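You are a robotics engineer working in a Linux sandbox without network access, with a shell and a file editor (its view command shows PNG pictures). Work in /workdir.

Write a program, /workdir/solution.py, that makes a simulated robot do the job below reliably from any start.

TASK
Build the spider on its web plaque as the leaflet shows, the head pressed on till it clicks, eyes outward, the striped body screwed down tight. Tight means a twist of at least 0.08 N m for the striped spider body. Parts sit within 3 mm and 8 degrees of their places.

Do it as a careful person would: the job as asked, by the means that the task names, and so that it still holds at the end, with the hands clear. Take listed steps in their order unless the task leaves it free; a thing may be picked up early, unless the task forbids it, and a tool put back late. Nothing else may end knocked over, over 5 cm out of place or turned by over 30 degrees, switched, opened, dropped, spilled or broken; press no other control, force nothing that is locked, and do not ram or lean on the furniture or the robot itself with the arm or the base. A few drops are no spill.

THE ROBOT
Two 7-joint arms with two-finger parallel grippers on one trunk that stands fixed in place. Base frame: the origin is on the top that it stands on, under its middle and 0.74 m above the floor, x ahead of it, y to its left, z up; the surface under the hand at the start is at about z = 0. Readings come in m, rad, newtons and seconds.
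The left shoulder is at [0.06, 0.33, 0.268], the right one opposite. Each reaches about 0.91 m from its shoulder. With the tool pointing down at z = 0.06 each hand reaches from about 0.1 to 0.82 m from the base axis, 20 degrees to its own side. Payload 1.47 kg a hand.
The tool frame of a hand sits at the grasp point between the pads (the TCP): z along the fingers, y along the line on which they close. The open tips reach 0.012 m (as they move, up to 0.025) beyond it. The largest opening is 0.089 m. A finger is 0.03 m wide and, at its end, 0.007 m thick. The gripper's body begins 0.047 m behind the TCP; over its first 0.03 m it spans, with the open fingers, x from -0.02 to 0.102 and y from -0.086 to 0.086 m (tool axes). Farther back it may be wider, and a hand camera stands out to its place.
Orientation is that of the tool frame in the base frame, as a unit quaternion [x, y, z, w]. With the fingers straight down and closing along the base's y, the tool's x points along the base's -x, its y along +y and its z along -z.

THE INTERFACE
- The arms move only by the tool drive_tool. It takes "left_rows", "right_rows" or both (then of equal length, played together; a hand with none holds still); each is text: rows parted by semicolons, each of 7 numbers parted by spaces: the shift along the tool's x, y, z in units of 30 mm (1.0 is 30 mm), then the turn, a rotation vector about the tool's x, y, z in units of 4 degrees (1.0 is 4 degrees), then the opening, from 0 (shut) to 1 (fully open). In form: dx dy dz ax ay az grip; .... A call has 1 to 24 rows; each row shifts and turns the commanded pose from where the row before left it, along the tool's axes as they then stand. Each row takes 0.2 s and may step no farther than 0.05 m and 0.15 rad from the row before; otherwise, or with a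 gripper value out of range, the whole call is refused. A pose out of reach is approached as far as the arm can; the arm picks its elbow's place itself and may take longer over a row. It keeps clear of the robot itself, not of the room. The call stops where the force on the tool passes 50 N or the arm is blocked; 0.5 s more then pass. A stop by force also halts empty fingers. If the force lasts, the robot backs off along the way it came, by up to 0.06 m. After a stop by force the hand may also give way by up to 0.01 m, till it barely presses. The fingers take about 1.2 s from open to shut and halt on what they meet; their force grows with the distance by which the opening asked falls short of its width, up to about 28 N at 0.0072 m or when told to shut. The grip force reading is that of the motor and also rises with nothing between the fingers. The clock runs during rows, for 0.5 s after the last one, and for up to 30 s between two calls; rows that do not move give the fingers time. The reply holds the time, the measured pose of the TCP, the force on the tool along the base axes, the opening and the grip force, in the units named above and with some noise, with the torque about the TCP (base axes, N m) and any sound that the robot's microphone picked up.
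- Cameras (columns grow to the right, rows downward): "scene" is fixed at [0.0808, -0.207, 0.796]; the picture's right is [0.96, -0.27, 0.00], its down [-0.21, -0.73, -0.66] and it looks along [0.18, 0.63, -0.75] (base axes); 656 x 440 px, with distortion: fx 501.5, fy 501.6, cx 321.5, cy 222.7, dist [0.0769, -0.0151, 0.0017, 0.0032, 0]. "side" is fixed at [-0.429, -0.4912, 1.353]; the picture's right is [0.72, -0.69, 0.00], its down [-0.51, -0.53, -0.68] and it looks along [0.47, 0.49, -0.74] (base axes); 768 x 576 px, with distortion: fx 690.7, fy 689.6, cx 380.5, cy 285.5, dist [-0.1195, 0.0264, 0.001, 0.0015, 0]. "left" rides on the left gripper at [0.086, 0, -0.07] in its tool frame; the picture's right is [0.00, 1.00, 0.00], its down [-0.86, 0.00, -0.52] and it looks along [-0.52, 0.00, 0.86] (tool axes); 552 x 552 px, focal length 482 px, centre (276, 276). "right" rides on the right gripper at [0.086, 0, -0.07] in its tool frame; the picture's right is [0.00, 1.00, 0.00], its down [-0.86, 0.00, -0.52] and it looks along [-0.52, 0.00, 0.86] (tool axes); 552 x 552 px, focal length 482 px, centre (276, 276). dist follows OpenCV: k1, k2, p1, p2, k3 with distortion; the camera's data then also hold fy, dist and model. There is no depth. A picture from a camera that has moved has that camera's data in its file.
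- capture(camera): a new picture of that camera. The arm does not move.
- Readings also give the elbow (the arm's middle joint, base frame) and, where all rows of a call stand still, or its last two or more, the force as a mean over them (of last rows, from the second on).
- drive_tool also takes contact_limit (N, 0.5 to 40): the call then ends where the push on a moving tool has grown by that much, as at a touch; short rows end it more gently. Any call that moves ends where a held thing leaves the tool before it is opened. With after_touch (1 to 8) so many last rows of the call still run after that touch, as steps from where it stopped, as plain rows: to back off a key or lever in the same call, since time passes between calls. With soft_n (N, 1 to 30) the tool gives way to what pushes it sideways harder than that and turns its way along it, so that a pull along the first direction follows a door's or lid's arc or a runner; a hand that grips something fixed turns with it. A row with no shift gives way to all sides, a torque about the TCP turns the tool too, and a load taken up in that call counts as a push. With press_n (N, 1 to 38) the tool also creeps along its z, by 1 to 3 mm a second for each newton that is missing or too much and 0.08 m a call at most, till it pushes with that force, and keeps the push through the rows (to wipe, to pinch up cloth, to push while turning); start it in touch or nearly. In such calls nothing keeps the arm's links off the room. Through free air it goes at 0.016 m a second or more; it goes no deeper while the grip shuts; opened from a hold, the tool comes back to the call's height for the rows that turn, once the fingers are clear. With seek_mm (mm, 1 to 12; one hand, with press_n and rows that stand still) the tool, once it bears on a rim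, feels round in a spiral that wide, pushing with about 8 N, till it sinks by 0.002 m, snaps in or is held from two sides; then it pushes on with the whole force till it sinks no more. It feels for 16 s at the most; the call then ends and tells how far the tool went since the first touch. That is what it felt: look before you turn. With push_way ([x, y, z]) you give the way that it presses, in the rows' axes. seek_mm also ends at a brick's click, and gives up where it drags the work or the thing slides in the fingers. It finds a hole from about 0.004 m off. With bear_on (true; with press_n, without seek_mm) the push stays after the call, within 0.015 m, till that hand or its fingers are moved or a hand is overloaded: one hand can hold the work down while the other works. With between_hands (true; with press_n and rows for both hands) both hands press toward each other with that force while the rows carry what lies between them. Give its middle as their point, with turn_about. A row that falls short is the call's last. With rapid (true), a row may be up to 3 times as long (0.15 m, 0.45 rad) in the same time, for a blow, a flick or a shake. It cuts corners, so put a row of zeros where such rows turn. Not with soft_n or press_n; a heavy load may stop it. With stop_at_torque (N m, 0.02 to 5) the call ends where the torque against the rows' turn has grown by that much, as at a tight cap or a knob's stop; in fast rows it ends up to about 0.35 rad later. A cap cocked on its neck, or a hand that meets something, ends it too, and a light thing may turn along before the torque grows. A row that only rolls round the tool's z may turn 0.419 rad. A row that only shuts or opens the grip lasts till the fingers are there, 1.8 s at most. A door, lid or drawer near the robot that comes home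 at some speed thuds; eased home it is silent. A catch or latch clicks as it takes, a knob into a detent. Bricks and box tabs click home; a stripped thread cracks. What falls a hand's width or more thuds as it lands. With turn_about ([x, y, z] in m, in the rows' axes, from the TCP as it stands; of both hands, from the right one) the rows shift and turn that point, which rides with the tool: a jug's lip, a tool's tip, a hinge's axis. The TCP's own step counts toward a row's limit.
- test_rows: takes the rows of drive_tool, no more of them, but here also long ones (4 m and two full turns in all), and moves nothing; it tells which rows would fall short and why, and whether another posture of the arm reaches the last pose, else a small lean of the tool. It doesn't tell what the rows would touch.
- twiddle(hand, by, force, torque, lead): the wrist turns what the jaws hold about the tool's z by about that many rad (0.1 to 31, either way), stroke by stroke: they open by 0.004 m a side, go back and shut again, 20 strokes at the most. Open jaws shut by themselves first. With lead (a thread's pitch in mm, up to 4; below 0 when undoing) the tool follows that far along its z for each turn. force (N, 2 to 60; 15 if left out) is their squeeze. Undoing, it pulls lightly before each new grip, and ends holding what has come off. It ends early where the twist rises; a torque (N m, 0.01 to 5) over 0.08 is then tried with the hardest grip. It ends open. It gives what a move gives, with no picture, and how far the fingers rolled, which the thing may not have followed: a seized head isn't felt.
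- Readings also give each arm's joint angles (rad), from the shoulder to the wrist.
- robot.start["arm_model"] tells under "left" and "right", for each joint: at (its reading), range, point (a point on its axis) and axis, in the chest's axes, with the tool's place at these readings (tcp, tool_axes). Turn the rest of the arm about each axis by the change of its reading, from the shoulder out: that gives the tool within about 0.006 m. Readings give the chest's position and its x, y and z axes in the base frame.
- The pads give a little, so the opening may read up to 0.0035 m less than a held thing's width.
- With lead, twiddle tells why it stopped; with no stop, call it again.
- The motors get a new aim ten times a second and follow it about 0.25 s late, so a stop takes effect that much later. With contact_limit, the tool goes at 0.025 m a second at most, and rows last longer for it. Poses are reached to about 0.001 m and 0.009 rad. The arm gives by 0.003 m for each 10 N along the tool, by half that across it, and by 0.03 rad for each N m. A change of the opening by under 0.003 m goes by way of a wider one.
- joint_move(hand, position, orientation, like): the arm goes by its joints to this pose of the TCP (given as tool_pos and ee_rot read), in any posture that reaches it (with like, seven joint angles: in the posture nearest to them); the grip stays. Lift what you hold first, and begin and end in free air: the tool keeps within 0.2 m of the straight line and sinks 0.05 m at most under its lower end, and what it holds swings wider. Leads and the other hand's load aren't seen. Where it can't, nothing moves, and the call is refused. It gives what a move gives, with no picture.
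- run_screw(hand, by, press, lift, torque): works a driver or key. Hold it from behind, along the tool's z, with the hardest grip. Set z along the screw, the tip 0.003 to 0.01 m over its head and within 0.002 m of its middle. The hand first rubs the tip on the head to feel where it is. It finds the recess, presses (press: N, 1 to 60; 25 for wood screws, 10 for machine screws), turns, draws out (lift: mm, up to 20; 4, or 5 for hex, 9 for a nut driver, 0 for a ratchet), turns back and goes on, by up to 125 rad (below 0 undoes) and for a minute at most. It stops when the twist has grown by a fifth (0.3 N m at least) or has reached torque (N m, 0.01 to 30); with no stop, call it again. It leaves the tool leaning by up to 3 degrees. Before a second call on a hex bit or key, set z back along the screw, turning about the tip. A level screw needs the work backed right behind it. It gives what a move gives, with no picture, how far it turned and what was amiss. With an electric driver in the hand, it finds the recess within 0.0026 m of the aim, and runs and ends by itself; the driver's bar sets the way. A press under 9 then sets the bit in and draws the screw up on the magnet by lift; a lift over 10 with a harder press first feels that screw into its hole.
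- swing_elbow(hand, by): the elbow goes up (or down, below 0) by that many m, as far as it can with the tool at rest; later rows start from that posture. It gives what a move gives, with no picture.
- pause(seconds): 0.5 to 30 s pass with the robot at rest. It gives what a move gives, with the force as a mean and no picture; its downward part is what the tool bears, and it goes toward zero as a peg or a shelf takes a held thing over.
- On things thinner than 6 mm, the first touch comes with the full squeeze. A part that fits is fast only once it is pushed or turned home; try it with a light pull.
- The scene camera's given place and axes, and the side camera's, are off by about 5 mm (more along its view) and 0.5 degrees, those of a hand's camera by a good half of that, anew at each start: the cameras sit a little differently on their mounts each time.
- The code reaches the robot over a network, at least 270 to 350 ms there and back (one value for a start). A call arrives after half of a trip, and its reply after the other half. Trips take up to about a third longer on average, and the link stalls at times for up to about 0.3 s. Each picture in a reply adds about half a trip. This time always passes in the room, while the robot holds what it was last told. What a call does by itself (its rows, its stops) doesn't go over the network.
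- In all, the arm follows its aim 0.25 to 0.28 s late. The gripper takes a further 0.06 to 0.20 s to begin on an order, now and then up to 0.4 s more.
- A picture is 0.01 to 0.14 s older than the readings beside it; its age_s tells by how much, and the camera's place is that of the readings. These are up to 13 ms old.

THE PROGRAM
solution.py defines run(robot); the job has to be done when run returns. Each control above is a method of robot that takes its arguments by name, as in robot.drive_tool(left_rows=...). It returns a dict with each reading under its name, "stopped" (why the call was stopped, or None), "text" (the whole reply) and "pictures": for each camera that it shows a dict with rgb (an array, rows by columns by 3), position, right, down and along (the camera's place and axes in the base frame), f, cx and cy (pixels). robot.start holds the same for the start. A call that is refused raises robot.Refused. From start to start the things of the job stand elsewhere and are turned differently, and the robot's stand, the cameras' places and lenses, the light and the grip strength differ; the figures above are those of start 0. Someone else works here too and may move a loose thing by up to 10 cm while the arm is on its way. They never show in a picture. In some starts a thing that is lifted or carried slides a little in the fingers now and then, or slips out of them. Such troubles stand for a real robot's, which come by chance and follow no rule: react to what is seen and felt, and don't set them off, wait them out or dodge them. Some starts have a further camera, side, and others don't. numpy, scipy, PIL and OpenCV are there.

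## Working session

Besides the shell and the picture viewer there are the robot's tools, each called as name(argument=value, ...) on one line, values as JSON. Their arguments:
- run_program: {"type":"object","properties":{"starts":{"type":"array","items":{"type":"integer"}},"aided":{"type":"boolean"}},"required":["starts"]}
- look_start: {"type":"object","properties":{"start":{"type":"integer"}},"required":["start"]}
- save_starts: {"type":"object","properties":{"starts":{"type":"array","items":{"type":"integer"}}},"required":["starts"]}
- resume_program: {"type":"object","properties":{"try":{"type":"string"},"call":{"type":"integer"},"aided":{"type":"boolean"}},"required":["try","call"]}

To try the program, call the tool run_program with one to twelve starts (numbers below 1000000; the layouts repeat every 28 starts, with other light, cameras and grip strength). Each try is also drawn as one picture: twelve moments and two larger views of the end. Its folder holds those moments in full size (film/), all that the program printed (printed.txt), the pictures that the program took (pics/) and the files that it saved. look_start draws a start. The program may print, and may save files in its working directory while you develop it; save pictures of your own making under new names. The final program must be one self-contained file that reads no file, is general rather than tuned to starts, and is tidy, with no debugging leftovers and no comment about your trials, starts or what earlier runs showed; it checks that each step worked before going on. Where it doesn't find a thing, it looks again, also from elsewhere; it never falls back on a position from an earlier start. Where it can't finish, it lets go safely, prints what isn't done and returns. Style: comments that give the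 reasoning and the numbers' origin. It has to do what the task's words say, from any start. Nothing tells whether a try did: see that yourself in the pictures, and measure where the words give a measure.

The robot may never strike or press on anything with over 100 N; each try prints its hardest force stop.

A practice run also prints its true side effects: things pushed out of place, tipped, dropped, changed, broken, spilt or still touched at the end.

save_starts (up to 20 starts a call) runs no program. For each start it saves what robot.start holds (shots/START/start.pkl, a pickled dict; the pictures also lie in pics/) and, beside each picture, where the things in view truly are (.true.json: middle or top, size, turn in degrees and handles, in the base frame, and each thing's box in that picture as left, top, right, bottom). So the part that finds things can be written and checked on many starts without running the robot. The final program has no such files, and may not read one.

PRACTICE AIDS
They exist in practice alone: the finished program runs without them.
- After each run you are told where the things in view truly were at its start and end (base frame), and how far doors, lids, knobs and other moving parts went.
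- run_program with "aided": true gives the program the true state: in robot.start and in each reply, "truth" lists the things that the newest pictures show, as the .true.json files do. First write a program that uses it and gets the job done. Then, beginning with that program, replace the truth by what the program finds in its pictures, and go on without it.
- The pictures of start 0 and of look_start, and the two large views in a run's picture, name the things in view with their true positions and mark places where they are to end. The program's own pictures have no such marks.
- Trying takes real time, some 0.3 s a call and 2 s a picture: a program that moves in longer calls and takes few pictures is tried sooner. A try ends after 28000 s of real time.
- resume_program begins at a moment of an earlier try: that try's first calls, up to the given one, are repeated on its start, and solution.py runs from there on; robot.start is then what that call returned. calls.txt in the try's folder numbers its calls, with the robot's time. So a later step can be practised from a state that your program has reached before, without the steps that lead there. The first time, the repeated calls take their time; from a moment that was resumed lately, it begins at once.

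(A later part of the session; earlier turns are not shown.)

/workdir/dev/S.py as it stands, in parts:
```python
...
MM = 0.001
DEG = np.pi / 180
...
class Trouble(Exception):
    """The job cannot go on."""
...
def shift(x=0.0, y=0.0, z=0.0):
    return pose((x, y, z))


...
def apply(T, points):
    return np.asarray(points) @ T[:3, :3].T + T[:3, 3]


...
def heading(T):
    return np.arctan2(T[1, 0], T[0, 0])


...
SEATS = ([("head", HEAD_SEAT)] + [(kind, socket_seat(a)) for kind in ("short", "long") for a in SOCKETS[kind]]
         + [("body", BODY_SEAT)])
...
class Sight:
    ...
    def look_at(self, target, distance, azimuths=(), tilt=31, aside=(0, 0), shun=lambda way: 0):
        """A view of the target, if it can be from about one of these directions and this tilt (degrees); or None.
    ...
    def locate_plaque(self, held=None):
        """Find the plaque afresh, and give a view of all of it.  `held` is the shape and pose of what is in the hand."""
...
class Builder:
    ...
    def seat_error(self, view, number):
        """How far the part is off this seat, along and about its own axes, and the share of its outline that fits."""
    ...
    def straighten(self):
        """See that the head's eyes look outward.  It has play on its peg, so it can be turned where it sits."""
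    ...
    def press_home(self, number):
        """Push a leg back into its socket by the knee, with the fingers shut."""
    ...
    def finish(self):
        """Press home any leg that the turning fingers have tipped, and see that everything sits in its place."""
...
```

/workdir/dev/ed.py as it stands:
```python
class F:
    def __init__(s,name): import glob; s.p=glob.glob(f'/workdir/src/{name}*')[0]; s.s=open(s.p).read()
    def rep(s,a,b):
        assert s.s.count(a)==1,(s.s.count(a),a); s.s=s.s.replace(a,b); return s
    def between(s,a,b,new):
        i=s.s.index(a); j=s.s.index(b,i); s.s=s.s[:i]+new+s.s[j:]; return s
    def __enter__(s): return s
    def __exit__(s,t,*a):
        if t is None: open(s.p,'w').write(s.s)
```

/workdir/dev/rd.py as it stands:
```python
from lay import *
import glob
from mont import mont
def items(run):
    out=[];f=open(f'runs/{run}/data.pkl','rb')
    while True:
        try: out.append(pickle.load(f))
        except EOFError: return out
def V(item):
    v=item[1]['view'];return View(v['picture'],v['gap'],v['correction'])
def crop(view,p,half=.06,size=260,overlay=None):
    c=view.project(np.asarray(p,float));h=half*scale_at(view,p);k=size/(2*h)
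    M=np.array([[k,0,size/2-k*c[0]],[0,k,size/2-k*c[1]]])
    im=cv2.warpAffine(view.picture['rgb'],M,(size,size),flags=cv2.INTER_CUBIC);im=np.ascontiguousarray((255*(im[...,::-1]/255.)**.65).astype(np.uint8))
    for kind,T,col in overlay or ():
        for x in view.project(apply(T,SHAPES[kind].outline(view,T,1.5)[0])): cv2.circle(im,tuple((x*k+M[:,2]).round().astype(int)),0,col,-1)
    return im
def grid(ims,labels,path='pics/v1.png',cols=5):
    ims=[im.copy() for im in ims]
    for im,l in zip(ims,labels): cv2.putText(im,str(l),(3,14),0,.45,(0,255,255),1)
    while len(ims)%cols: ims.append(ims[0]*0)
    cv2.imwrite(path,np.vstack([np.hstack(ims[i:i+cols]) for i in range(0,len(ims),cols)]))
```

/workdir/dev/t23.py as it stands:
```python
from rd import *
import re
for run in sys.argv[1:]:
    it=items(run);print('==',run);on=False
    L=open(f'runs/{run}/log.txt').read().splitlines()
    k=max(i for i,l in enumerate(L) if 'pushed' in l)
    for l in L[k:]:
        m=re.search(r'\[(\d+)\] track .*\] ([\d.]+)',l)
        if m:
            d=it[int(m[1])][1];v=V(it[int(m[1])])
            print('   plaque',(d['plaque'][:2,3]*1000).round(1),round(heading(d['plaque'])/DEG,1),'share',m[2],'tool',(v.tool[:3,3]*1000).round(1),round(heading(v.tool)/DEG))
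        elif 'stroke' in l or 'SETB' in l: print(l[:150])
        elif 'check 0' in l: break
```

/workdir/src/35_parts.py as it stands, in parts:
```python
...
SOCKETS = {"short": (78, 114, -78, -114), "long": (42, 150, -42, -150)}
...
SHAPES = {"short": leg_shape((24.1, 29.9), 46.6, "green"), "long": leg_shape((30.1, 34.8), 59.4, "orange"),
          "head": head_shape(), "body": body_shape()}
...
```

run_program(starts=[168,169,171,173])

```text
start 168: the program ran to its end; ended at 699 s after 306 calls; force stops 0; side effects: none; picture: runs/035_start168/film.png
truly, at the start (base frame, m): web plaque middle [0.353, 0.33, 0.02], turned -86.0 degrees; long spider leg middle [0.482, 0.324, 0.021], turned -105.0 degrees; long spider leg middle [0.386, 0.577, 0.021], turned 167.0 degrees; long spider leg middle [0.131, 0.432, 0.021], turned 14.0 degrees; long spider leg middle [0.295, 0.582, 0.021], turned -111.0 degrees; short spider leg middle [0.356, 0.052, 0.019], turned 77.0 degrees; short spider leg middle [0.216, 0.235, 0.019], turned 92.0 degrees; short spider leg middle [0.174, 0.352, 0.019], turned -37.0 degrees; short spider leg middle [0.363, 0.158, 0.023], turned 113.0 degrees; spider head middle [0.458, 0.562, 0.014], turned -79.0 degrees; striped spider body middle [0.459, 0.098, 0.021], turned 93.0 degrees; long leg holder middle [0.29, 0.484, 0.007], turned 90.0 degrees; flat skeleton foot middle [0.41, -0.07, 0.006], turned -93.0 degrees; shin bone middle [0.33, -0.07, 0.006], turned -76.0 degrees; upper arm bone middle [0.41, -0.125, 0.006], turned -97.0 degrees; short leg holder middle [0.32, 0.165, 0.007], turned -90.0 degrees
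truly, at the end (base frame, m): web plaque middle [0.356, 0.33, 0.02], turned -86.0 degrees; long spider leg middle [0.319, 0.292, 0.029], turned -134.0 degrees; long spider leg middle [0.314, 0.363, 0.029], turned 142.0 degrees; long spider leg middle [0.403, 0.307, 0.029], turned -25.0 degrees; long spider leg middle [0.4, 0.359, 0.029], turned 34.0 degrees; short spider leg middle [0.372, 0.374, 0.027], turned 70.0 degrees; short spider leg middle [0.349, 0.285, 0.027], turned -98.0 degrees; short spider leg middle [0.343, 0.374, 0.027], turned 106.0 degrees; short spider leg middle [0.377, 0.289, 0.027], turned -63.0 degrees; spider head middle [0.308, 0.327, 0.022], turned -86.0 degrees; striped spider body middle [0.356, 0.33, 0.051], turned 157.0 degrees; long leg holder middle [0.29, 0.484, 0.007], turned 90.0 degrees; short leg holder middle [0.32, 0.165, 0.007], turned -90.0 degrees; spider leaflet middle [0.621, 0.343, 0.133], turned -90.0 degrees; coffin plaque middle [0.34, -0.26, 0.01], turned -90.0 degrees; skeleton leaflet middle [0.609, -0.31, 0.133], turned -90.0 degrees
The spider is built and its body is tight.

start 169: the program ran to its end; ended at 855 s after 349 calls; force stops 0; side effects: none; picture: runs/035_start169/film.png
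truly, at the start (base frame, m): web plaque middle [0.396, 0.267, 0.02], turned -92.0 degrees; long spider leg middle [0.131, 0.203, 0.021], turned -123.0 degrees; long spider leg middle [0.221, 0.254, 0.021], turned 21.0 degrees; long spider leg middle [0.195, 0.525, 0.021], turned -23.0 degrees; long spider leg middle [0.315, 0.501, 0.023], turned 165.0 degrees; short spider leg middle [0.156, 0.017, 0.019], turned -48.0 degrees; short spider leg middle [0.195, 0.189, 0.019], turned 67.0 degrees; short spider leg middle [0.367, -0.033, 0.019], turned -63.0 degrees; short spider leg middle [0.257, 0.354, 0.019], turned -177.0 degrees; spider head middle [0.158, 0.384, 0.014], turned 40.0 degrees; striped spider body middle [0.413, 0.072, 0.021], turned 84.0 degrees; long leg holder middle [0.373, 0.453, 0.007], turned 57.0 degrees; short leg holder middle [0.29, 0.086, 0.007], turned -90.0 degrees; spider leaflet middle [0.615, 0.29, 0.133], turned -88.0 degrees; flat skeleton foot middle [0.41, -0.12, 0.006], turned -93.0 degrees; shin bone middle [0.33, -0.12, 0.006], turned -76.0 degrees
truly, at the end (base frame, m): web plaque middle [0.4, 0.265, 0.02], turned -92.0 degrees; long spider leg middle [0.445, 0.236, 0.029], turned -33.0 degrees; long spider leg middle [0.36, 0.231, 0.029], turned -140.0 degrees; long spider leg middle [0.447, 0.289, 0.029], turned 27.0 degrees; long spider leg middle [0.363, 0.302, 0.029], turned 136.0 degrees; short spider leg middle [0.421, 0.306, 0.027], turned 63.0 degrees; short spider leg middle [0.417, 0.222, 0.027], turned -68.0 degrees; short spider leg middle [0.393, 0.31, 0.027], turned 99.0 degrees; short spider leg middle [0.39, 0.22, 0.027], turned -102.0 degrees; spider head middle [0.352, 0.267, 0.022], turned -93.0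 degrees; striped spider body middle [0.4, 0.265, 0.051], turned 112.0 degrees; spider leaflet middle [0.615, 0.29, 0.133], turned -88.0 degrees; long leg holder middle [0.373, 0.453, 0.007], turned 57.0 degrees; short leg holder middle [0.29, 0.086, 0.007], turned -90.0 degrees; coffin plaque middle [0.34, -0.31, 0.01], turned -90.0 degrees; flat skeleton hand middle [0.33, -0.175, 0.006], turned -96.0 degrees
The spider is built and its body is tight.

start 171: the program ran to its end; ended at 703 s after 307 calls; force stops 0; side effects: none; picture: runs/035_start171/film.png
truly, at the start (base frame, m): web plaque middle [0.368, 0.304, 0.02], turned -1.0 degrees; long spider leg middle [0.133, 0.48, 0.021], turned -51.0 degrees; long spider leg middle [0.359, 0.565, 0.021], turned 175.0 degrees; long spider leg middle [0.246, 0.304, 0.021], turned 103.0 degrees; long spider leg middle [0.414, 0.482, 0.021], turned 70.0 degrees; short spider leg middle [0.089, 0.234, 0.019], turned 54.0 degrees; short spider leg middle [0.154, 0.288, 0.019], turned 131.0 degrees; short spider leg middle [0.192, 0.376, 0.019], turned 169.0 degrees; short spider leg middle [0.462, 0.094, 0.019], turned -30.0 degrees; spider head middle [0.455, 0.561, 0.014], turned -4.0 degrees; striped spider body middle [0.415, 0.164, 0.021], turned 3.0 degrees; flat skeleton foot middle [0.41, -0.07, 0.006], turned -93.0 degrees; upper arm bone middle [0.41, -0.125, 0.006], turned -97.0 degrees; shin bone middle [0.33, -0.07, 0.006], turned -76.0 degrees; long leg holder middle [0.29, 0.484, 0.007], turned 90.0 degrees; flat skeleton hand middle [0.33, -0.125, 0.006], turned -96.0 degrees
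truly, at the end (base frame, m): web plaque middle [0.37, 0.303, 0.02], turned 0.0 degrees; long spider leg middle [0.344, 0.349, 0.029], turned 120.0 degrees; long spider leg middle [0.335, 0.264, 0.029], turned -132.0 degrees; long spider leg middle [0.406, 0.264, 0.029], turned -47.0 degrees; long spider leg middle [0.397, 0.349, 0.029], turned 60.0 degrees; short spider leg middle [0.328, 0.322, 0.027], turned 155.0 degrees; short spider leg middle [0.325, 0.294, 0.027], turned -168.0 degrees; short spider leg middle [0.413, 0.322, 0.027], turned 24.0 degrees; short spider leg middle [0.416, 0.294, 0.027], turned -12.0 degrees; spider head middle [0.37, 0.255, 0.022], turned 0.0 degrees; striped spider body middle [0.37, 0.303, 0.051], turned 33.0 degrees; long leg holder middle [0.29, 0.484, 0.007], turned 90.0 degrees; short leg holder middle [0.29, 0.136, 0.007], turned -90.0 degrees; spider leaflet middle [0.613, 0.323, 0.133], turned -89.0 degrees; coffin plaque middle [0.34, -0.26, 0.01], turned -90.0 degrees; skeleton leaflet middle [0.609, -0.31, 0.133], turned -90.0 degrees
The spider is built and its body is tight.

start 173: the program ran to its end; ended at 1001 s after 415 calls; force stops 0; side effects: none; picture: runs/035_start173/film.png
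truly, at the start (base frame, m): web plaque middle [0.213, 0.188, 0.02], turned 3.0 degrees; long spider leg middle [0.275, 0.329, 0.023], turned -122.0 degrees; long spider leg middle [0.346, 0.469, 0.021], turned -173.0 degrees; long spider leg middle [0.173, 0.469, 0.021], turned 132.0 degrees; long spider leg middle [0.469, 0.403, 0.021], turned -23.0 degrees; short spider leg middle [0.271, -0.11, 0.019], turned 92.0 degrees; short spider leg middle [0.391, -0.092, 0.019], turned -52.0 degrees; short spider leg middle [0.19, -0.022, 0.019], turned 174.0 degrees; short spider leg middle [0.386, 0.152, 0.019], turned 10.0 degrees; spider head middle [0.363, 0.231, 0.014], turned -168.0 degrees; striped spider body middle [0.408, -0.001, 0.021], turned -9.0 degrees; spider leaflet middle [0.625, 0.251, 0.133], turned -90.0 degrees; short leg holder middle [0.29, 0.036, 0.007], turned -90.0 degrees; flat skeleton foot middle [0.41, -0.17, 0.006], turned -93.0 degrees; long leg holder middle [0.221, 0.363, 0.007], turned 95.0 degrees; shin bone middle [0.33, -0.17, 0.006], turned -76.0 degrees
truly, at the end (base frame, m): web plaque middle [0.212, 0.185, 0.02], turned 2.0 degrees; long spider leg middle [0.249, 0.147, 0.029], turned -45.0 degrees; long spider leg middle [0.178, 0.144, 0.029], turned -130.0 degrees; long spider leg middle [0.185, 0.23, 0.029], turned 121.0 degrees; long spider leg middle [0.237, 0.232, 0.029], turned 62.0 degrees; short spider leg middle [0.167, 0.173, 0.027], turned -166.0 degrees; short spider leg middle [0.169, 0.203, 0.027], turned 158.0 degrees; short spider leg middle [0.258, 0.177, 0.027], turned -9.0 degrees; short spider leg middle [0.254, 0.205, 0.027], turned 26.0 degrees; spider head middle [0.214, 0.137, 0.022], turned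 4.0 degrees; striped spider body middle [0.212, 0.185, 0.051], turned 83.0 degrees; short leg holder middle [0.29, 0.036, 0.007], turned -90.0 degrees; long leg holder middle [0.221, 0.363, 0.007], turned 95.0 degrees; forearm bone middle [0.245, -0.17, 0.006], turned -77.0 degrees; shin bone middle [0.33, -0.17, 0.006], turned -76.0 degrees; coffin plaque middle [0.34, -0.36, 0.01], turned -90.0 degrees
The spider is built and its body is tight.
```

```bash
cd /workdir; for r in runs/035_*; do echo "== $r"; grep -E "SETBACK|SLIPPED|TIPPED|no way to tip|pressed home" $r/log.txt | cut -c1-160; awk '/TIPPED/{f=1} f' $r/log.txt | grep check | awk '{print $4,$5,$6,$7,$8,$9,$10,$11,$12,$13}' | head -18 | awk 'NR<=8'; done; python3 dev/t23.py 035_start168 035_start173 2>&1 | tail -40
```

```text
== runs/035_start168
  993 TIPPED 3 0.004 0.013 [ 0.  -0.3 -0.3] [  0.   -0.6 -11.7   0.1  -0.1  -0. ]
 1009 TIPPED 6 0.003 0.013 [ 0.1 -0.3  0.2] [-0.7 -0.2 -5.6  0.1 -0.  -0.2]
 1022 pressed home 6 [ 0.1 -0.6  3.9 -0.1 -0.1 -0.2] [-0.7  0.7  1.2]
1 [-0.815 0.08 -0.046 -0.286 1.511 -0.117] 0.851  
2 [-0.382 -0.018 0.016 -0.518 1.25 -0.651] 0.843  
3 [ 0. -0. -0. 0. 0. 0.] 0.0 
4 [ 0.213 -0.007 0.158 -0.053 0.308 0.902] 0.829 
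5 [-0.181 0.32 -0.084 -0.579 0.902 -0.528] 0.861  
6 [-0.149 0.378 -0.097 -0.094 0.974 0.944] 0.821  
7 [-0. -0. -0. 0. 0. 0.] 0.0  
8 [-0.006 -0.209 0.458 0.227 -0.026 -0.474] 0.876  
== runs/035_start169
  706 SETBACK it does not go home
 1220 TIPPED 1 0.005 0.013 [-0.5 -1.4 -0.2] [ 0.  -0.3 -4.6  0.1  0.1  0. ]
 1236 TIPPED 8 0.004 0.013 [-2.1  0.4 -0.7] [-0.7  0.4 -4.3 -0.1  0.5 -0. ]
 1249 pressed home 8 [-0.4  0.   4.5  0.2  0.2  0.1] [-0.1 -0.2  0.3]
1 [-0.354 0.873 0.106 0.089 1.093 1.908] 0.848  
2 [-0.563 0.373 0.016 0.305 0.517 0.528] 0.905  
3 [-0.663 -0.374 -0.277 -0.166 0.74 -0.808] 0.886  
4 [-0. -0. -0. 0. 0. 0.] 0.0  
5 [-0.484 0.595 -0.496 0.183 0.813 0.798] 0.932  
6 [ 0.549 -0.303 0.233 -0.139 0.624 -0.302] 0.867 
7 [-0.139 -0.351 0.08 -0.148 0.464 -0.01 ] 0.923 
8 [ 0. -0. -0. 0. 0. 0.] 0.0 
== runs/035_start171
  999 TIPPED 2 0.005 0.013 [-0.1  1.7 -0.6] [  0.1   0.2 -14.1   0.3   0.2   0.1]
 1014 TIPPED 5 0.004 0.013 [-0.2  1.  -0.2] [-0.1  0.1 -4.3 -0.1 -0.2 -0.1]
 1027 pressed home 1 [ 0.3 -0.7  4.4 -0.2 -0.1  0.2] [-1.9 -0.5  5.7]
1 [-0.175 0.499 0.054 -0.584 1.018 1.484] 0.842  
2 [ 0.368 0.17 0.039 1.789 -0.799 -1.415] 0.657 
3 [ 0. -0. 0. 0. 0. 0.] 0.0 
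4 [0. 0. 0. 0. 0. 0.] 0.0  
5 [ 0.175 0.084 -0.168 -0.146 0.753 0.636] 0.775 
6 [ 0.043 -0.266 0.537 -0.124 0.431 0.126] 0.851 
7 [-0.129 0.405 -0.146 -0.121 0.477 -0.198] 0.909  
8 [-0.197 -0.294 0.303 -0.054 -0.001 -0.613] 0.904  
== runs/035_start173
  569 SETBACK it cannot be brought to its place when held so
  724 SLIPPED long [0.47  0.333 0.239]
 1390 TIPPED 4 0.005 0.013 [-0.2  0.3 -0.4] [ -0.3  -0.  -11.7   0.1   0.1  -0. ]
 1410 TIPPED 5 0.004 0.013 [ 0.6 -0.1 -0.2] [ 0.3  0.4 -4.8  0.1 -0.   0.1]
 1424 pressed home 2 [ 0.   0.5  3.7 -0.   0.  -0. ] [-0.7  0.3  0.9]
1 [ 0.195 0.068 0.092 -0.47 0.389 0.006] 0.909 
2 [-0.274 -0.029 0.336 0.278 0.019 -0.014] 0.807  
3 [-0.302 0.277 -0.11 0.406 0.629 0.396] 0.959  
4 [ 0.142 -0.508 -0.179 0.406 0.772 0.081] 0.9 
5 [-0.164 0.758 -0.227 0.725 0.553 -2.238] 0.826  
6 [-0.017 -0.164 0.255 -0.116 1.03 -0.728] 0.796  
7 [ 0.432 -0.918 0.063 -0.134 0.189 3.026] 0.742 
8 [-0.709 -0.836 0.128 0.407 0.48 -0.94 ] 0.84 
   plaque [353.2 329.9] -176.0 share 0.908 tool [352.4 330.7  64.5] 158
  855 stroke 4.8 0.0 -0.012 [-3.1 -1.9 10. ] [0.353 0.33  0.068] [ 0.49  -0.316 -0.55   2.852 -0.304  0.579 -1.81 ]
   plaque [353.5 329.8] -176.0 share 0.933 tool [352.8 330.2  64.7] 159
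  900 stroke 4.8 0.0 -0.01 [-3.   0.7  8.4] [0.354 0.33  0.068] [ 0.421 -0.298 -0.468  2.85  -0.253  0.574 -1.84 ]
   plaque [353.8 329.1] -176.0 share 0.917 tool [353.7 328.7  65.5] 159
  963 stroke 4.8 0.0 0.408 [-6.9 -0.9 13.9] [0.355 0.329 0.067] [ 0.323 -0.281 -0.36   2.85  -0.18   0.562 -1.557]
   plaque [354.7 329.9] -175.9 share 0.928 tool [361.5 316.3 198.8] -60
   plaque [354.6 329.6] -175.8 share 0.936 tool [362.2 317.6 198. ] -60
   plaque [354.6 329.6] -175.8 share 0.936 tool [362.2 317.6 198. ] -60
   plaque [354.6 329.6] -175.8 share 0.936 tool [362.2 317.6 198. ] -60
   plaque [354.6 329.6] -175.8 share 0.936 tool [362.2 317.6 198. ] -60
   plaque [354.6 329.6] -175.8 share 0.936 tool [362.2 317.6 198. ] -60
   plaque [354.6 329.6] -175.8 share 0.936 tool [362.2 317.6 198. ] -60
   plaque [354.6 329.6] -175.8 share 0.936 tool [362.2 317.6 198. ] -60
   plaque [354.6 329.6] -175.8 share 0.936 tool [362.2 317.6 198. ] -60
   plaque [354.6 329.6] -175.8 share 0.936 tool [362.2 317.6 198. ] -60
   plaque [354.6 329.6] -175.8 share 0.936 tool [362.2 317.6 198. ] -60
== 035_start173
   plaque [212.  187.3] -87.1 share 0.956 tool [212.1 187.2 118.5] 153
   plaque [212.  187.2] -87.2 share 0.91 tool [212.5 186.8  68.7] -70
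 1168 stroke 4.2 0.0 0.029 [ 0.4 -1.1  6.9] [0.213 0.186 0.067] [-0.384 -0.103  1.066  2.632 -2.972 -0.565 -1.744]
   plaque [212.5 186.4] -87.7 share 0.832 tool [211.6 188.9  66.7] -70
 1211 stroke 4.2 0.0 0.038 [-3.2  4.2 14. ] [0.212 0.186 0.068] [-0.365 -0.103  1.049  2.63  -2.972 -0.572 -1.74 ]
   plaque [211.8 186.2] -87.6 share 0.88 tool [212.3 187.2  66.4] -70
 1254 stroke 4.2 0.0 0.01 [-0.8  1.6 10.7] [0.212 0.185 0.068] [-0.375 -0.106  1.059  2.63  -2.965 -0.572 -1.749]
   plaque [211.8 185.7] -87.6 share 0.873 tool [211.7 187.1  67. ] -70
 1296 stroke 3.9 0.0 0.028 [-2.3  2.4  9.4] [0.212 0.185 0.067] [-0.442 -0.113  1.138  2.63  -2.964 -0.572 -1.435]
   plaque [210.8 185.1] -87.7 share 0.921 tool [211.7 186.1  67.6] -53
 1350 stroke 4.2 0.0 0.41 [-2.   0.6 13.4] [0.212 0.185 0.068] [-0.813 -0.443  1.302  2.695 -2.445 -0.7   -0.255]
   plaque [211.  184.7] -87.4 share 0.955 tool [210.5 199.8 198.5] 90
   plaque [211.1 184.7] -87.4 share 0.958 tool [210.8 199.3 198. ] 90
   plaque [211.1 184.7] -87.4 share 0.953 tool [210.8 199.3 198. ] 90
   plaque [211.1 184.7] -87.4 share 0.953 tool [210.8 199.3 198. ] 90
   plaque [211.1 184.7] -87.4 share 0.953 tool [210.8 199.3 198. ] 90
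   plaque [211.1 184.7] -87.4 share 0.953 tool [210.8 199.3 198. ] 90
   plaque [211.1 184.7] -87.4 share 0.953 tool [210.8 199.3 198. ] 90
   plaque [211.1 184.7] -87.4 share 0.953 tool [210.8 199.3 198. ] 90
   plaque [211.1 184.7] -87.4 share 0.953 tool [210.8 199.3 198. ] 90
   plaque [211.1 184.7] -87.4 share 0.953 tool [210.8 199.3 198. ] 90
   plaque [211.1 184.7] -87.4 share 0.953 tool [210.8 199.3 198. ] 90
```

```bash
cd /workdir/dev && python3 - <<'E'
from ed import F
with F('70') as f:
    f.between("    def check(self, view, numbers):", "    def straighten(self):", '''    def sits(self, view, number, least=0.4, within=2.6 * MM, turn=7 * DEG):
        """Whether a part sits in its place, a little inside the 3 mm and 8 degrees that are allowed.

        Where this view leaves a doubt, the part is looked at closely from two other sides.
        """
        sight, (kind, seat) = self.sight, SEATS[number]
        for attempt in range(3):
            place = sight.plaque @ seat @ shift(*SHAPES[kind].pivot)
            if attempt:
                view = sight.look_at(place[:3, 3], 0.2, (heading(place) + 0.3 + 1.9 * attempt,))
            off, share = self.seat_error(view, number)
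            if share > least and np.linalg.norm(off[:3]) < within and np.linalg.norm(off[3:]) < turn:
                return True
        return False

    def check(self, view, numbers):
        """See that these parts sit in their places.  Any that do not, and that can come off, count as loose again."""
        for number in numbers:
            kind, seat = SEATS[number]
            if not self.sits(view, number) and (kind != "head" or not self.clicked):
                self.sight.seated.remove(number)
                self.lost = apply(self.sight.plaque @ seat, SHAPES[kind].pivot)

''')
    f.between("    def finish(self):", "    # The order of things", '''    def finish(self):
        """Press home any leg that the turning fingers have tipped, and see that everything sits in its place."""
        sight = self.sight
        view = sight.locate_plaque()
        for number in list(sight.seated):
            if SEATS[number][0] not in SOCKETS:
                home = self.sits(view, number)
            else:                         # a tipped leg still fits its outline fairly well, so the test is strict
                home = self.sits(view, number, least=0.7, within=1.5 * MM, turn=5 * DEG)
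                if not home:
                    self.press_home(number)
                    home = self.sits(sight.locate_plaque(), number)
            if not home:
                sight.seated.remove(number)
        if len(sight.seated) < len(SEATS):
            raise Trouble("not every part is seen to sit in its place")

''')
    f.rep("# the body will lock the legs in", "# the body will cover their hips")
E
cd /workdir; cat src/10_kin.py src/35_parts.py
```

```text
# ---------------------------------------------------------------------------------------------------------------
# The arms: kinematics, shape and clearance
# ---------------------------------------------------------------------------------------------------------------

# robot.start["arm_model"] turned back to zero readings, from the shoulder: the arm then points straight up, and its
# joints turn about z and y by turns.  The left arm is the right one's mirror image, so its z joints count backward.
JOINT_POINTS = np.array([[0, 0, 0], [0, 0, 0], [0, 0, .293], [.0525, 0, .293],
                         [-.025, 0, .6355], [-.025, 0, .6355], [-.101, 0, .7325]])
TOOL_AT_ZERO = pose((-.101, 0, .8824), (0, 0, np.pi))
JOINT_LOW = np.array([-3.054, -2.024, -3.054, -0.052, -3.054, -1.658, -3.054])
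JOINT_HIGH = np.array([3.054, 2.059, 3.054, 3.159, 3.054, 3.106, 3.054])
SHOULDER = {"left": np.array([.06, .33, .268]), "right": np.array([.06, -.33, .268])}
SIDE = {"left": 1.0, "right": -1.0}

# The left arm's links at zero readings as capsules (link, end, end, radius), matched to its outline in the fixed
# cameras' pictures to about 10 mm.  The column (links 0 and 1) is shaped as test_rows has it: the robot keeps its
# hand SELF_MARGIN away from these.
SELF_MARGIN = 12 * MM
LINK_CAPSULES = [
    (0, (.017, 0, -.26), (.017, 0, -.198), .058), (0, (.009, .003, -.19), (.009, .003, -.12), .054),
    (0, (-.028, 0, -.26), (-.028, 0, -.197), .056), (0, (-.003, 0, -.19), (-.003, 0, -.133), .053),
    (0, (-.05, 0, -.237), (-.087, 0, -.237), .024),
    (1, (.007, 0, -.085), (.006, 0, -.006), .048), (1, (0, -.04, 0), (0, -.04, 0), .048),
    (2, (0, -.08, 0), (0, -.08, .10), .047), (2, (0, -.04, .115), (0, 0, .13), .047),
    (2, (0, 0, .17), (0, 0, .17), .046), (3, (.01, 0, .215), (.0525, -.01, .293), .047),
    (3, (.0525, .04, .293), (.0525, .04, .293), .046), (4, (.0525, .08, .293), (-.02, .075, .39), .044),
    (4, (-.025, .035, .395), (-.025, 0, .40), .044), (4, (-.025, 0, .44), (-.025, 0, .475), .042),
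    (5, (-.025, 0, .505), (-.025, 0, .505), .041), (5, (-.025, .04, .54), (-.025, .065, .575), .028),
    (5, (-.025, .065, .605), (-.025, .063, .6355), .033), (6, (-.025, .035, .6355), (-.025, 0, .6355), .04),
    (6, (-.063, 0, .648), (-.063, 0, .648), .042), (6, (-.101, 0, .625), (-.101, 0, .715), .04)]
# The mast between the arms and its foot, in the base frame, from the same pictures.
MAST_CAPSULES = [((0, 0, .02), (0, 0, .05), .052), ((-.07, 0, .095), (.055, 0, .095), .035),
                 ((0, 0, .1), (-.16, 0, .72), .024), ((-.16, -.04, .8), (-.16, .04, .8), .08)]
# The leaflet is an A3 sheet that leans back on a stand: 0.265 high, so its top is 0.134 behind its foot.
LEAFLET_WIDTH, LEAFLET_HEIGHT, LEAFLET_SLOPE = 0.42, 0.265, 0.134 / 0.265
# Things are reckoned as rows of spheres (x, y, z, radius) where clearances are worked out.
NOTHING = np.zeros((0, 4))


def beads(a, b, radius, spacing=0.9):
    """A capsule as a row of spheres."""
    count = int(np.ceil(np.linalg.norm(np.subtract(a, b)) / (spacing * radius))) + 1
    return np.c_[np.linspace(a, b, count), np.full(count, radius)]


def fingertip(gap):
    """How far the tips reach beyond the TCP: 25 mm when nearly shut, 12 mm when open, on the links' arc."""
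    return np.interp(gap, [0, .027, .045, .06, .075, .089], [.025, .025, .0238, .0215, .0178, .012])


def hand_spheres(gap):
    """The gripper at this opening as spheres in the tool frame, measured with the other hand's camera."""
    tip = fingertip(gap)
    knuckle_y = np.interp(gap, [0, .027, .089], [.042, .055, .077])
    knuckle_z = np.interp(gap, [0, .027, .089], [-.04, -.046, -.067])
    out = [beads((0, 0, -.17), (0, 0, -.15), .04), beads((.089, 0, -.08), (.089, 0, -.08), .02),
           beads((.066, 0, -.098), (.04, 0, -.115), .012, 2), beads((-.042, 0, -.092), (-.042, 0, -.106), .021)]
    for s in (-1, 1):
        out += [beads((0, s * .016, -.13), (0, s * .016, -.13), .036), beads((0, s * .022, -.1), (0, s * .022, -.1), .033),
                beads((0, s * .028, -.068), (0, s * .028, -.068), .028),
                beads((0, s * knuckle_y, knuckle_z), (0, s * knuckle_y, knuckle_z), .012),
                beads((0, s * (gap / 2 + .008), tip - .044), (0, s * (gap / 2 + .008), tip - .044), .014)]
        for x in (-.0105, 0, .0105):
            out += [beads((x, s * (gap / 2 + .003), tip - .0045), (x, s * (gap / 2 + .003), tip - .0045), .0048),
                    beads((x * .8, s * (gap / 2 + .006), tip - .015), (x * .8, s * (gap / 2 + .006), tip - .028), .007, 2)]
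    return np.vstack(out)


def about(axis, angle):
    """Rotation matrices about z (axis 2) or y (axis 1) for an array of angles."""
    i, j = (0, 1) if axis == 2 else (2, 0)
    R = np.zeros(angle.shape + (3, 3))
    R[..., axis, axis] = 1
    R[..., i, i] = R[..., j, j] = np.cos(angle)
    R[..., j, i] = np.sin(angle)
    R[..., i, j] = -R[..., j, i]
    return R


class Chain:
    """Kinematics of one arm, for many postures at once."""

    def __init__(self, hand):
        self.shoulder = SHOULDER[hand]
        self.signs = np.array([-SIDE[hand], 1] * 3 + [-SIDE[hand]])
        rows = [(*bead, k) for k, a, b, r in LINK_CAPSULES for bead in beads(a, b, r, 0.5 if k < 3 else 0.9)]
        foot = [(.05 * np.cos(a), .05 * np.sin(a), -.268, .013, 0) for a in np.arange(16) * np.pi / 8]
        self.links = np.array(foot + rows) * [1, SIDE[hand], 1, 1, 1]

    def frames(self, q):
        """Rotation and shift of links 0 to 7 away from their places at zero readings."""
        q = np.atleast_2d(q) * self.signs
        R, t = [np.tile(np.eye(3), (len(q), 1, 1))], [np.tile(self.shoulder, (len(q), 1))]
        for i, point in enumerate(JOINT_POINTS):
            R.append(R[-1] @ about(1 if i % 2 else 2, q[:, i]))
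            t.append(t[-1] + (R[-2] - R[-1]) @ point)
        return np.stack(R, 1), np.stack(t, 1)

    def tool(self, q):
        R, t = self.frames(q)
        T = np.eye(4)
        T[:3, :3], T[:3, 3] = R[0, 7], t[0, 7]
        return T @ TOOL_AT_ZERO

    def spheres(self, q, in_hand):
        """Centres, radii and link numbers of the arm's spheres and of those given in the tool frame."""
        R, t = self.frames(q)
        table = np.vstack([self.links, np.c_[apply(TOOL_AT_ZERO, in_hand[:, :3]), in_hand[:, 3], np.full(len(in_hand), 7)]])
        link = table[:, 4].astype(int)
        centres = [table[link == k, :3] @ R[:, k].transpose(0, 2, 1) + t[:, k, None] for k in range(8)]
        return np.concatenate(centres, 1), table[:, 3], link

    def postures(self, T, rolls=None):
        """All postures that reach T, for a list of angles of joint 7.

        Joint 7 fixes the wrist's centre and joint 6's axis.  The wrist's distance from the shoulder gives the elbow's
        bend.  The forearm lies on a cone round that line and is square to joint 6's axis: two ways at most.  The
        shoulder has two ways to hold each of them.
        """
        rolls = np.arange(-3.0, 3.01, 0.04) if rolls is None else np.atleast_1d(rolls)
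        R7 = T[:3, :3] @ TOOL_AT_ZERO[:3, :3].T
        R6 = R7 @ about(2, -rolls * self.signs[6])
        flange = T[:3, 3] + R7 @ (JOINT_POINTS[6] - TOOL_AT_ZERO[:3, 3])
        wrist = flange + R6 @ (JOINT_POINTS[5] - JOINT_POINTS[6]) - self.shoulder
        upper, fore = JOINT_POINTS[3], JOINT_POINTS[4] - JOINT_POINTS[3]
        a, b = np.linalg.norm(upper), np.linalg.norm(fore)
        bend = (np.sum(wrist ** 2, 1) - a * a - b * b) / (2 * a * b)
        q4 = np.arccos(np.clip(bend, -1, 1)) + np.arctan2(upper[0], upper[2]) - np.arctan2(fore[0], fore[2])
        R34 = about(1, q4)
        line = unit(np.einsum("nji,j->ni", R34, upper) + fore)          # shoulder to wrist, in link 4's axes
        u, axis6 = unit(wrist), R6[:, :, 1]
        along = np.sum(axis6 * u, 1)
        e1 = unit(axis6 - along[:, None] * u)
        e2 = np.cross(u, e1)
        c = -line[:, 2] * along / np.maximum(np.abs(line[:, 0]) * np.sqrt(np.maximum(1 - along ** 2, 0)), 1e-9)
        valid = (np.abs(bend) <= 1) & (np.abs(c) <= 1)
        out = []
        for way in (-1, 1):
            side = c[:, None] * e1 + way * np.sqrt(np.maximum(1 - c * c, 0))[:, None] * e2
            z4 = line[:, 2:] * u + np.abs(line[:, :1]) * side
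            x4 = unit((u - line[:, 2:] * z4) * np.sign(line[:, :1]))
            R4 = np.stack([x4, np.cross(z4, x4), z4], 2)
            W, S = R4.transpose(0, 2, 1) @ R6, R4 @ R34.transpose(0, 2, 1)
            q5, q6 = np.arctan2(-W[:, 0, 1], W[:, 1, 1]), np.arctan2(-W[:, 2, 0], W[:, 2, 2])
            for s in (-1, 1):
                q = np.c_[np.arctan2(s * S[:, 1, 2], s * S[:, 0, 2]), s * np.arccos(np.clip(S[:, 2, 2], -1, 1)),
                          np.arctan2(s * S[:, 2, 1], -s * S[:, 2, 0]), q4, q5, q6, rolls * self.signs[6]]
                out.append((q * self.signs)[valid])
        q = np.vstack(out)
        return q[joint_room(q) > 0]

    def follow(self, q, T, steps=4):
        """The postures on the way from q to the pose T by least joint motion, as the robot's own rows go."""
        q, way = np.array(q, float), []
        start = self.tool(q)
        D = inverse(start) @ T
        for k in range(1, steps + 1):
            aim = start @ pose(D[:3, 3] * k / steps, turn_of(D) * k / steps)
            for _ in range(3):
                R, t = self.frames(q)
                now = self.tool(q)
                axes = np.array([R[0, i][:, 1 if i % 2 else 2] for i in range(7)]) * self.signs[:, None]
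                points = np.einsum("nij,nj->ni", R[0, :7], JOINT_POINTS) + t[0, :7]
                J = np.c_[np.cross(axes, now[:3, 3] - points), 0.3 * axes].T
                error = np.r_[aim[:3, 3] - now[:3, 3], 0.3 * turn_of(aim @ inverse(now))]
                q = q + J.T @ np.linalg.solve(J @ J.T + 1e-5 * np.eye(6), error)
            way.append(q)
        return np.array(way) if gap_between(self.tool(q), T)[0] < MM else None


def joint_room(q):
    """How far each posture's tightest joint is from its end."""
    q = np.atleast_2d(q)
    return np.minimum(q - JOINT_LOW, JOINT_HIGH - q).min(1)


def nearest(centres, radii, others, other_radii):
    """Least distance between two sets of spheres, for each posture."""
    square = (np.sum(centres ** 2, -1)[..., None] + np.sum(others ** 2, -1)[..., None, :]
              - 2 * centres @ np.swapaxes(others, -1, -2))
    return (np.sqrt(np.maximum(square, 0)) - radii[:, None] - np.asarray(other_radii)).min((1, 2))


class Room:
    """What an arm has to keep clear of, as far as it has been seen."""

    def __init__(self):
        self.wall = np.inf            # y of the wall at the table's left end
        self.front = np.inf           # x of the wall behind the leaflets
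        self.leaflets = []            # poses: the middle of the lower edge, with x pointing behind the sheet
        self.things = NOTHING
        self.mast = np.vstack([beads(a, b, r) for a, b, r in MAST_CAPSULES])

    def free(self, points):
        """How far each point is from the walls and the leaflets."""
        d = np.minimum(self.wall - points[..., 1], self.front - points[..., 0])
        for leaflet in self.leaflets:
            x, y, z = np.moveaxis(apply(inverse(leaflet), points), -1, 0)
            ahead = np.maximum((LEAFLET_SLOPE * z - x) / np.hypot(1, LEAFLET_SLOPE), z - LEAFLET_HEIGHT)
            beside = np.abs(y) - LEAFLET_WIDTH / 2
            d = np.minimum(d, np.where((ahead > 0) & (beside > 0), np.hypot(ahead, beside), np.maximum(ahead, beside)))
        return d

    def distance(self, centres, radii, floor=0.0):
        """For each posture, the spheres' least distance from a level floor and from the rest, which is known to 5 mm."""
        return (np.minimum(self.free(centres) - 5 * MM, centres[..., 2] - floor) - radii).min(-1)

    def hides(self, eye, points):
        """Whether a wall, a leaflet or the robot's foot stands between the eye and each point."""
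        way = np.linspace(np.broadcast_to(eye, np.shape(points)), points, 30)
        hidden = self.free(way) < 0
        for x, y, top in [(0, 0, 0.12)] + list(SHOULDER.values()):
            hidden |= (np.hypot(way[..., 0] - x, way[..., 1] - y) < 0.055) & (way[..., 2] < top + 0.05)
        return hidden.any(0)


# ---------------------------------------------------------------------------------------------------------------
# The kit.  Its sizes were measured by fitting these shapes to close pictures of the hand camera.
# ---------------------------------------------------------------------------------------------------------------

KNEE_RADIUS, KNEE_WIDTH, BAR_WIDTH, HIP_Z = np.array([7.5, 13, 8, 16.8]) * MM
# The plaque's frame lies under its middle, with x toward the head's peg.
WEB_Z, WEB_RADIUS, HUB_Z, HUB_RADIUS, BOSS_Z, STUD_Z = np.array([8, 94, 20, 32, 30, 40]) * MM
SOCKET_RADIUS, SOCKET_SIDE, HEAD_PEG_X, HEAD_PEG_Z = np.array([24.3, 8.6, 48, 17]) * MM
# As on the leaflet: the short green legs take the middle sockets, the long orange ones those in front and behind.
SOCKETS = {"short": (78, 114, -78, -114), "long": (42, 150, -42, -150)}


def leg_shape(knee, foot, colour):
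    """A bent bar with a round knee.  The frame lies under the peg, with x toward the foot; arguments in mm."""
    hip, bend, knee, half = np.array([0, HIP_Z / MM]), np.array([8.7, HIP_Z / MM]), np.array(knee), 3.9

    def bar(a, b):
        angles = np.arctan2(*(b - a)[::-1]) + np.linspace(-np.pi / 2, np.pi / 2, 7)
        end = half * np.c_[np.cos(angles), np.sin(angles)]
        return np.vstack([b + end, a - end])

    along = unit([foot - knee[0], -knee[1]])
    side = half * np.array([-along[1], along[0]])
    heel = foot + half / along[1]
    toe = foot - half / along[1] + 2.6 * along[0] / along[1]
    shin = [knee + side, knee - side, (heel, 0), (toe, 2.6), (toe + 0.3, 1.3), (toe - 0.7, 0)]
    peg = [(x, z) for x in (-3.8, 3.8) for z in (0, hip[1])]
    solids = [Solid(np.array(prism(p, -4, 4)) * MM, "glossy") for p in (peg, bar(hip, bend), bar(bend, knee), shin)]
    solids.append(Solid(prism(circle(*knee * MM, KNEE_RADIUS), -KNEE_WIDTH / 2, KNEE_WIDTH / 2), colour))
    joints = [np.array([x, 0, z]) * MM for x, z in ((0, 3), hip, bend, knee, (foot - 2, 3))]
    spheres = [beads(a, b, 5.3 * MM) for a, b in zip(joints, joints[1:])]
    return Shape(solids, joints[3], np.vstack(spheres + [np.r_[joints[3], 8.5 * MM]]))


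def head_shape():
    """A ball on a flat foot; the eyes look along x."""
    skull = lathe(np.array([(9.6, 0), (13, 4.4), (13.9, 11.3), (13.3, 17.9), (9.8, 23.6), (5.2, 26.2), (.5, 27)]) * MM)
    cap = lathe([(4.3 * MM * np.sin(a), 4.3 * MM * np.cos(a)) for a in np.linspace(0.25, 1.45, 5)], 16)
    eyes = [apply(shift(10.76 * MM, s * 5.23 * MM, 18.2 * MM) @ spin(z=s * 0.45) @ spin(y=1.15), cap) for s in (-1, 1)]
    ball = lathe([(1.7 * np.sin(a), 1.7 * np.cos(a)) for a in np.linspace(0.3, np.pi - 0.3, 6)], 10)
    pupils = [Solid((ball + (14.7, s * 5.3, 19.2)) * MM, "red") for s in (-1, 1)]
    return Shape([Solid(skull, "dark")] + [Solid(eye, "white") for eye in eyes] + pupils, (0, 0, 12.5 * MM),
                 np.array([(0, 0, 13.2, 14.8), (10.8, 5.2, 18.2, 5.5), (10.8, -5.2, 18.2, 5.5)]) * MM)


def body_shape():
    """A ball on a flat foot, dark and orange by turns."""
    rings = np.array([(16.9, 0), (23.9, 7.1), (27.1, 15.4), (27.1, 18.4), (26.9, 24.5), (25.7, 27.4), (24.1, 30.6),
                      (20.7, 35.5), (16, 38.5), (12.8, 40.2), (1, 42)]) * MM
    cuts = (0, 2, 3, 5, 6, 7, 8, 10)
    return Shape([Solid(lathe(rings[a:b + 1]), "orange" if k % 2 else "dark")
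                  for k, (a, b) in enumerate(zip(cuts, cuts[1:]))], (0, 0, 20 * MM),
                 np.c_[circle(0, 0, 7, 8), np.full((8, 2), (20.5, 21))] * MM)


# Radius and height of the middle of each of the body's bands.
BODY_BANDS = np.array([(24.6, 9), (27.1, 16.9), (27, 23), (24.9, 29), (22.4, 33), (18.3, 37), (9, 40.8)]) * MM
SHAPES = {"short": leg_shape((24.1, 29.9), 46.6, "green"), "long": leg_shape((30.1, 34.8), 59.4, "orange"),
          "head": head_shape(), "body": body_shape()}
WIDTH = {"short": KNEE_WIDTH, "long": KNEE_WIDTH, "head": 27.8 * MM, "body": 54 * MM}
NAMES = {"short": "short leg", "long": "long leg", "head": "head", "body": "body"}


def socket_seat(degrees):
    return spin(z=degrees * DEG) @ shift(SOCKET_RADIUS, 0, WEB_Z)


HEAD_SEAT, BODY_SEAT = shift(HEAD_PEG_X, 0, WEB_Z), shift(z=BOSS_Z)


class Web:
    """The plaque, matched by its thin white lines: twelve spokes and three rings that sag between them."""

    pivot = np.array([0, 0, WEB_Z])

    def __init__(self):
        self.hub = Shape([Solid(lathe([(r, WEB_Z), (r, z)]), "grey") for r, z in
                          ((HUB_RADIUS + MM, HUB_Z), (13 * MM, BOSS_Z), (5 * MM, STUD_Z))], self.pivot)
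        points, ahead = [], []
        for k in range(12):
            spoke = np.array([np.cos((15 + 30 * k) * DEG), np.sin((15 + 30 * k) * DEG), 0])
            for r in np.array([39, 43, 47, 58, 62, 66, 76, 80, 84]) * MM:        # between the crossings
                points.append(r * spoke)
                ahead.append((r + 0.1 * MM) * spoke)
            for r in np.array([52.8, 70.4, 88.0]) * MM:
                for t in np.linspace(-10, 10, 7) * DEG:
                    for out, u in ((points, t), (ahead, t + 0.001)):
                        out.append(apply(spin(z=30 * k * DEG + u), [r * (1 - 0.158 * np.cos(6 * u)), 0, 0]))
        self.points, self.ahead = np.array(points) + self.pivot, np.array(ahead) + self.pivot

    def match(self, view, T, reach):
        pixels = view.project(apply(T, self.points))
        normals = unit((view.project(apply(T, self.ahead)) - pixels)[:, ::-1] * [1, -1])
        keep = view.shows(pixels, 8) & (self.hub.first_hit(view, T, pixels)[0] < 0)
        offsets = np.arange(-reach - 5, reach + 5.01, 0.5)
        green = view.across(pixels[keep], normals[keep], offsets)[..., 1]
        green = ndimage.gaussian_filter1d(green, 2.0, axis=1)
        # A line is brighter than the ground 3.5 px to both of its sides.
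        ridge = np.log(green + 8) - np.log(np.maximum(np.roll(green, 7, 1), np.roll(green, -7, 1)) + 8)
        bulge = -np.gradient(np.gradient(ndimage.gaussian_filter1d(green, 2.0, axis=1), axis=1), axis=1)
        found, _ = best_offsets(np.maximum(bulge, 0) * (ndimage.maximum_filter1d(ridge, 5, axis=1) > 0.08), offsets, reach)
        strength = ridge[np.arange(len(found)), np.round((found - offsets[0]) * 2).astype(int)]
        return self.points[keep], normals[keep], found, np.clip(strength / 0.2, 0, 1) * (strength > 0.08)


WEB = Web()


def calibrate(views, seeming):
    """The camera's true place on its mount and the web's pose, from views of the web from several sides.

    `seeming` holds the web's pose in each view on its own, wherever the faulty mount makes it seem to lie.
    """
    def unpack(x):
        return pose(x[:3], x[3:6]), upright(x[6], x[7], 0, x[8])

    x = np.r_[np.zeros(6), seeming[0][:2, 3], heading(seeming[0])]
    seeming = [T @ spin(z=30 * DEG * np.round((x[8] - heading(T)) / (30 * DEG))) for T in seeming]
    for _ in range(2):
        found = [matches(WEB, view, T, 2.5) for view, T in zip(views, seeming)]

        def misses(x):
            correction, T = unpack(x)
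            return np.concatenate([np.sqrt(w) * np.sum((view.project(apply(T, p), view.given @ correction) - at) * n, 1)
                                   for view, (p, n, at, w) in zip(views, found)] + [x[:3] / 0.005, x[3:6] / 0.005])

        result = least_squares(misses, x, loss="soft_l1", f_scale=0.5, x_scale=1e-3, max_nfev=30)
        x = result.x
        correction, plaque = unpack(x)
        for view in views:
            view.correct(correction)
        seeming = [plaque] * len(views)
    return correction, plaque, float(np.median(np.abs(result.fun)))
```

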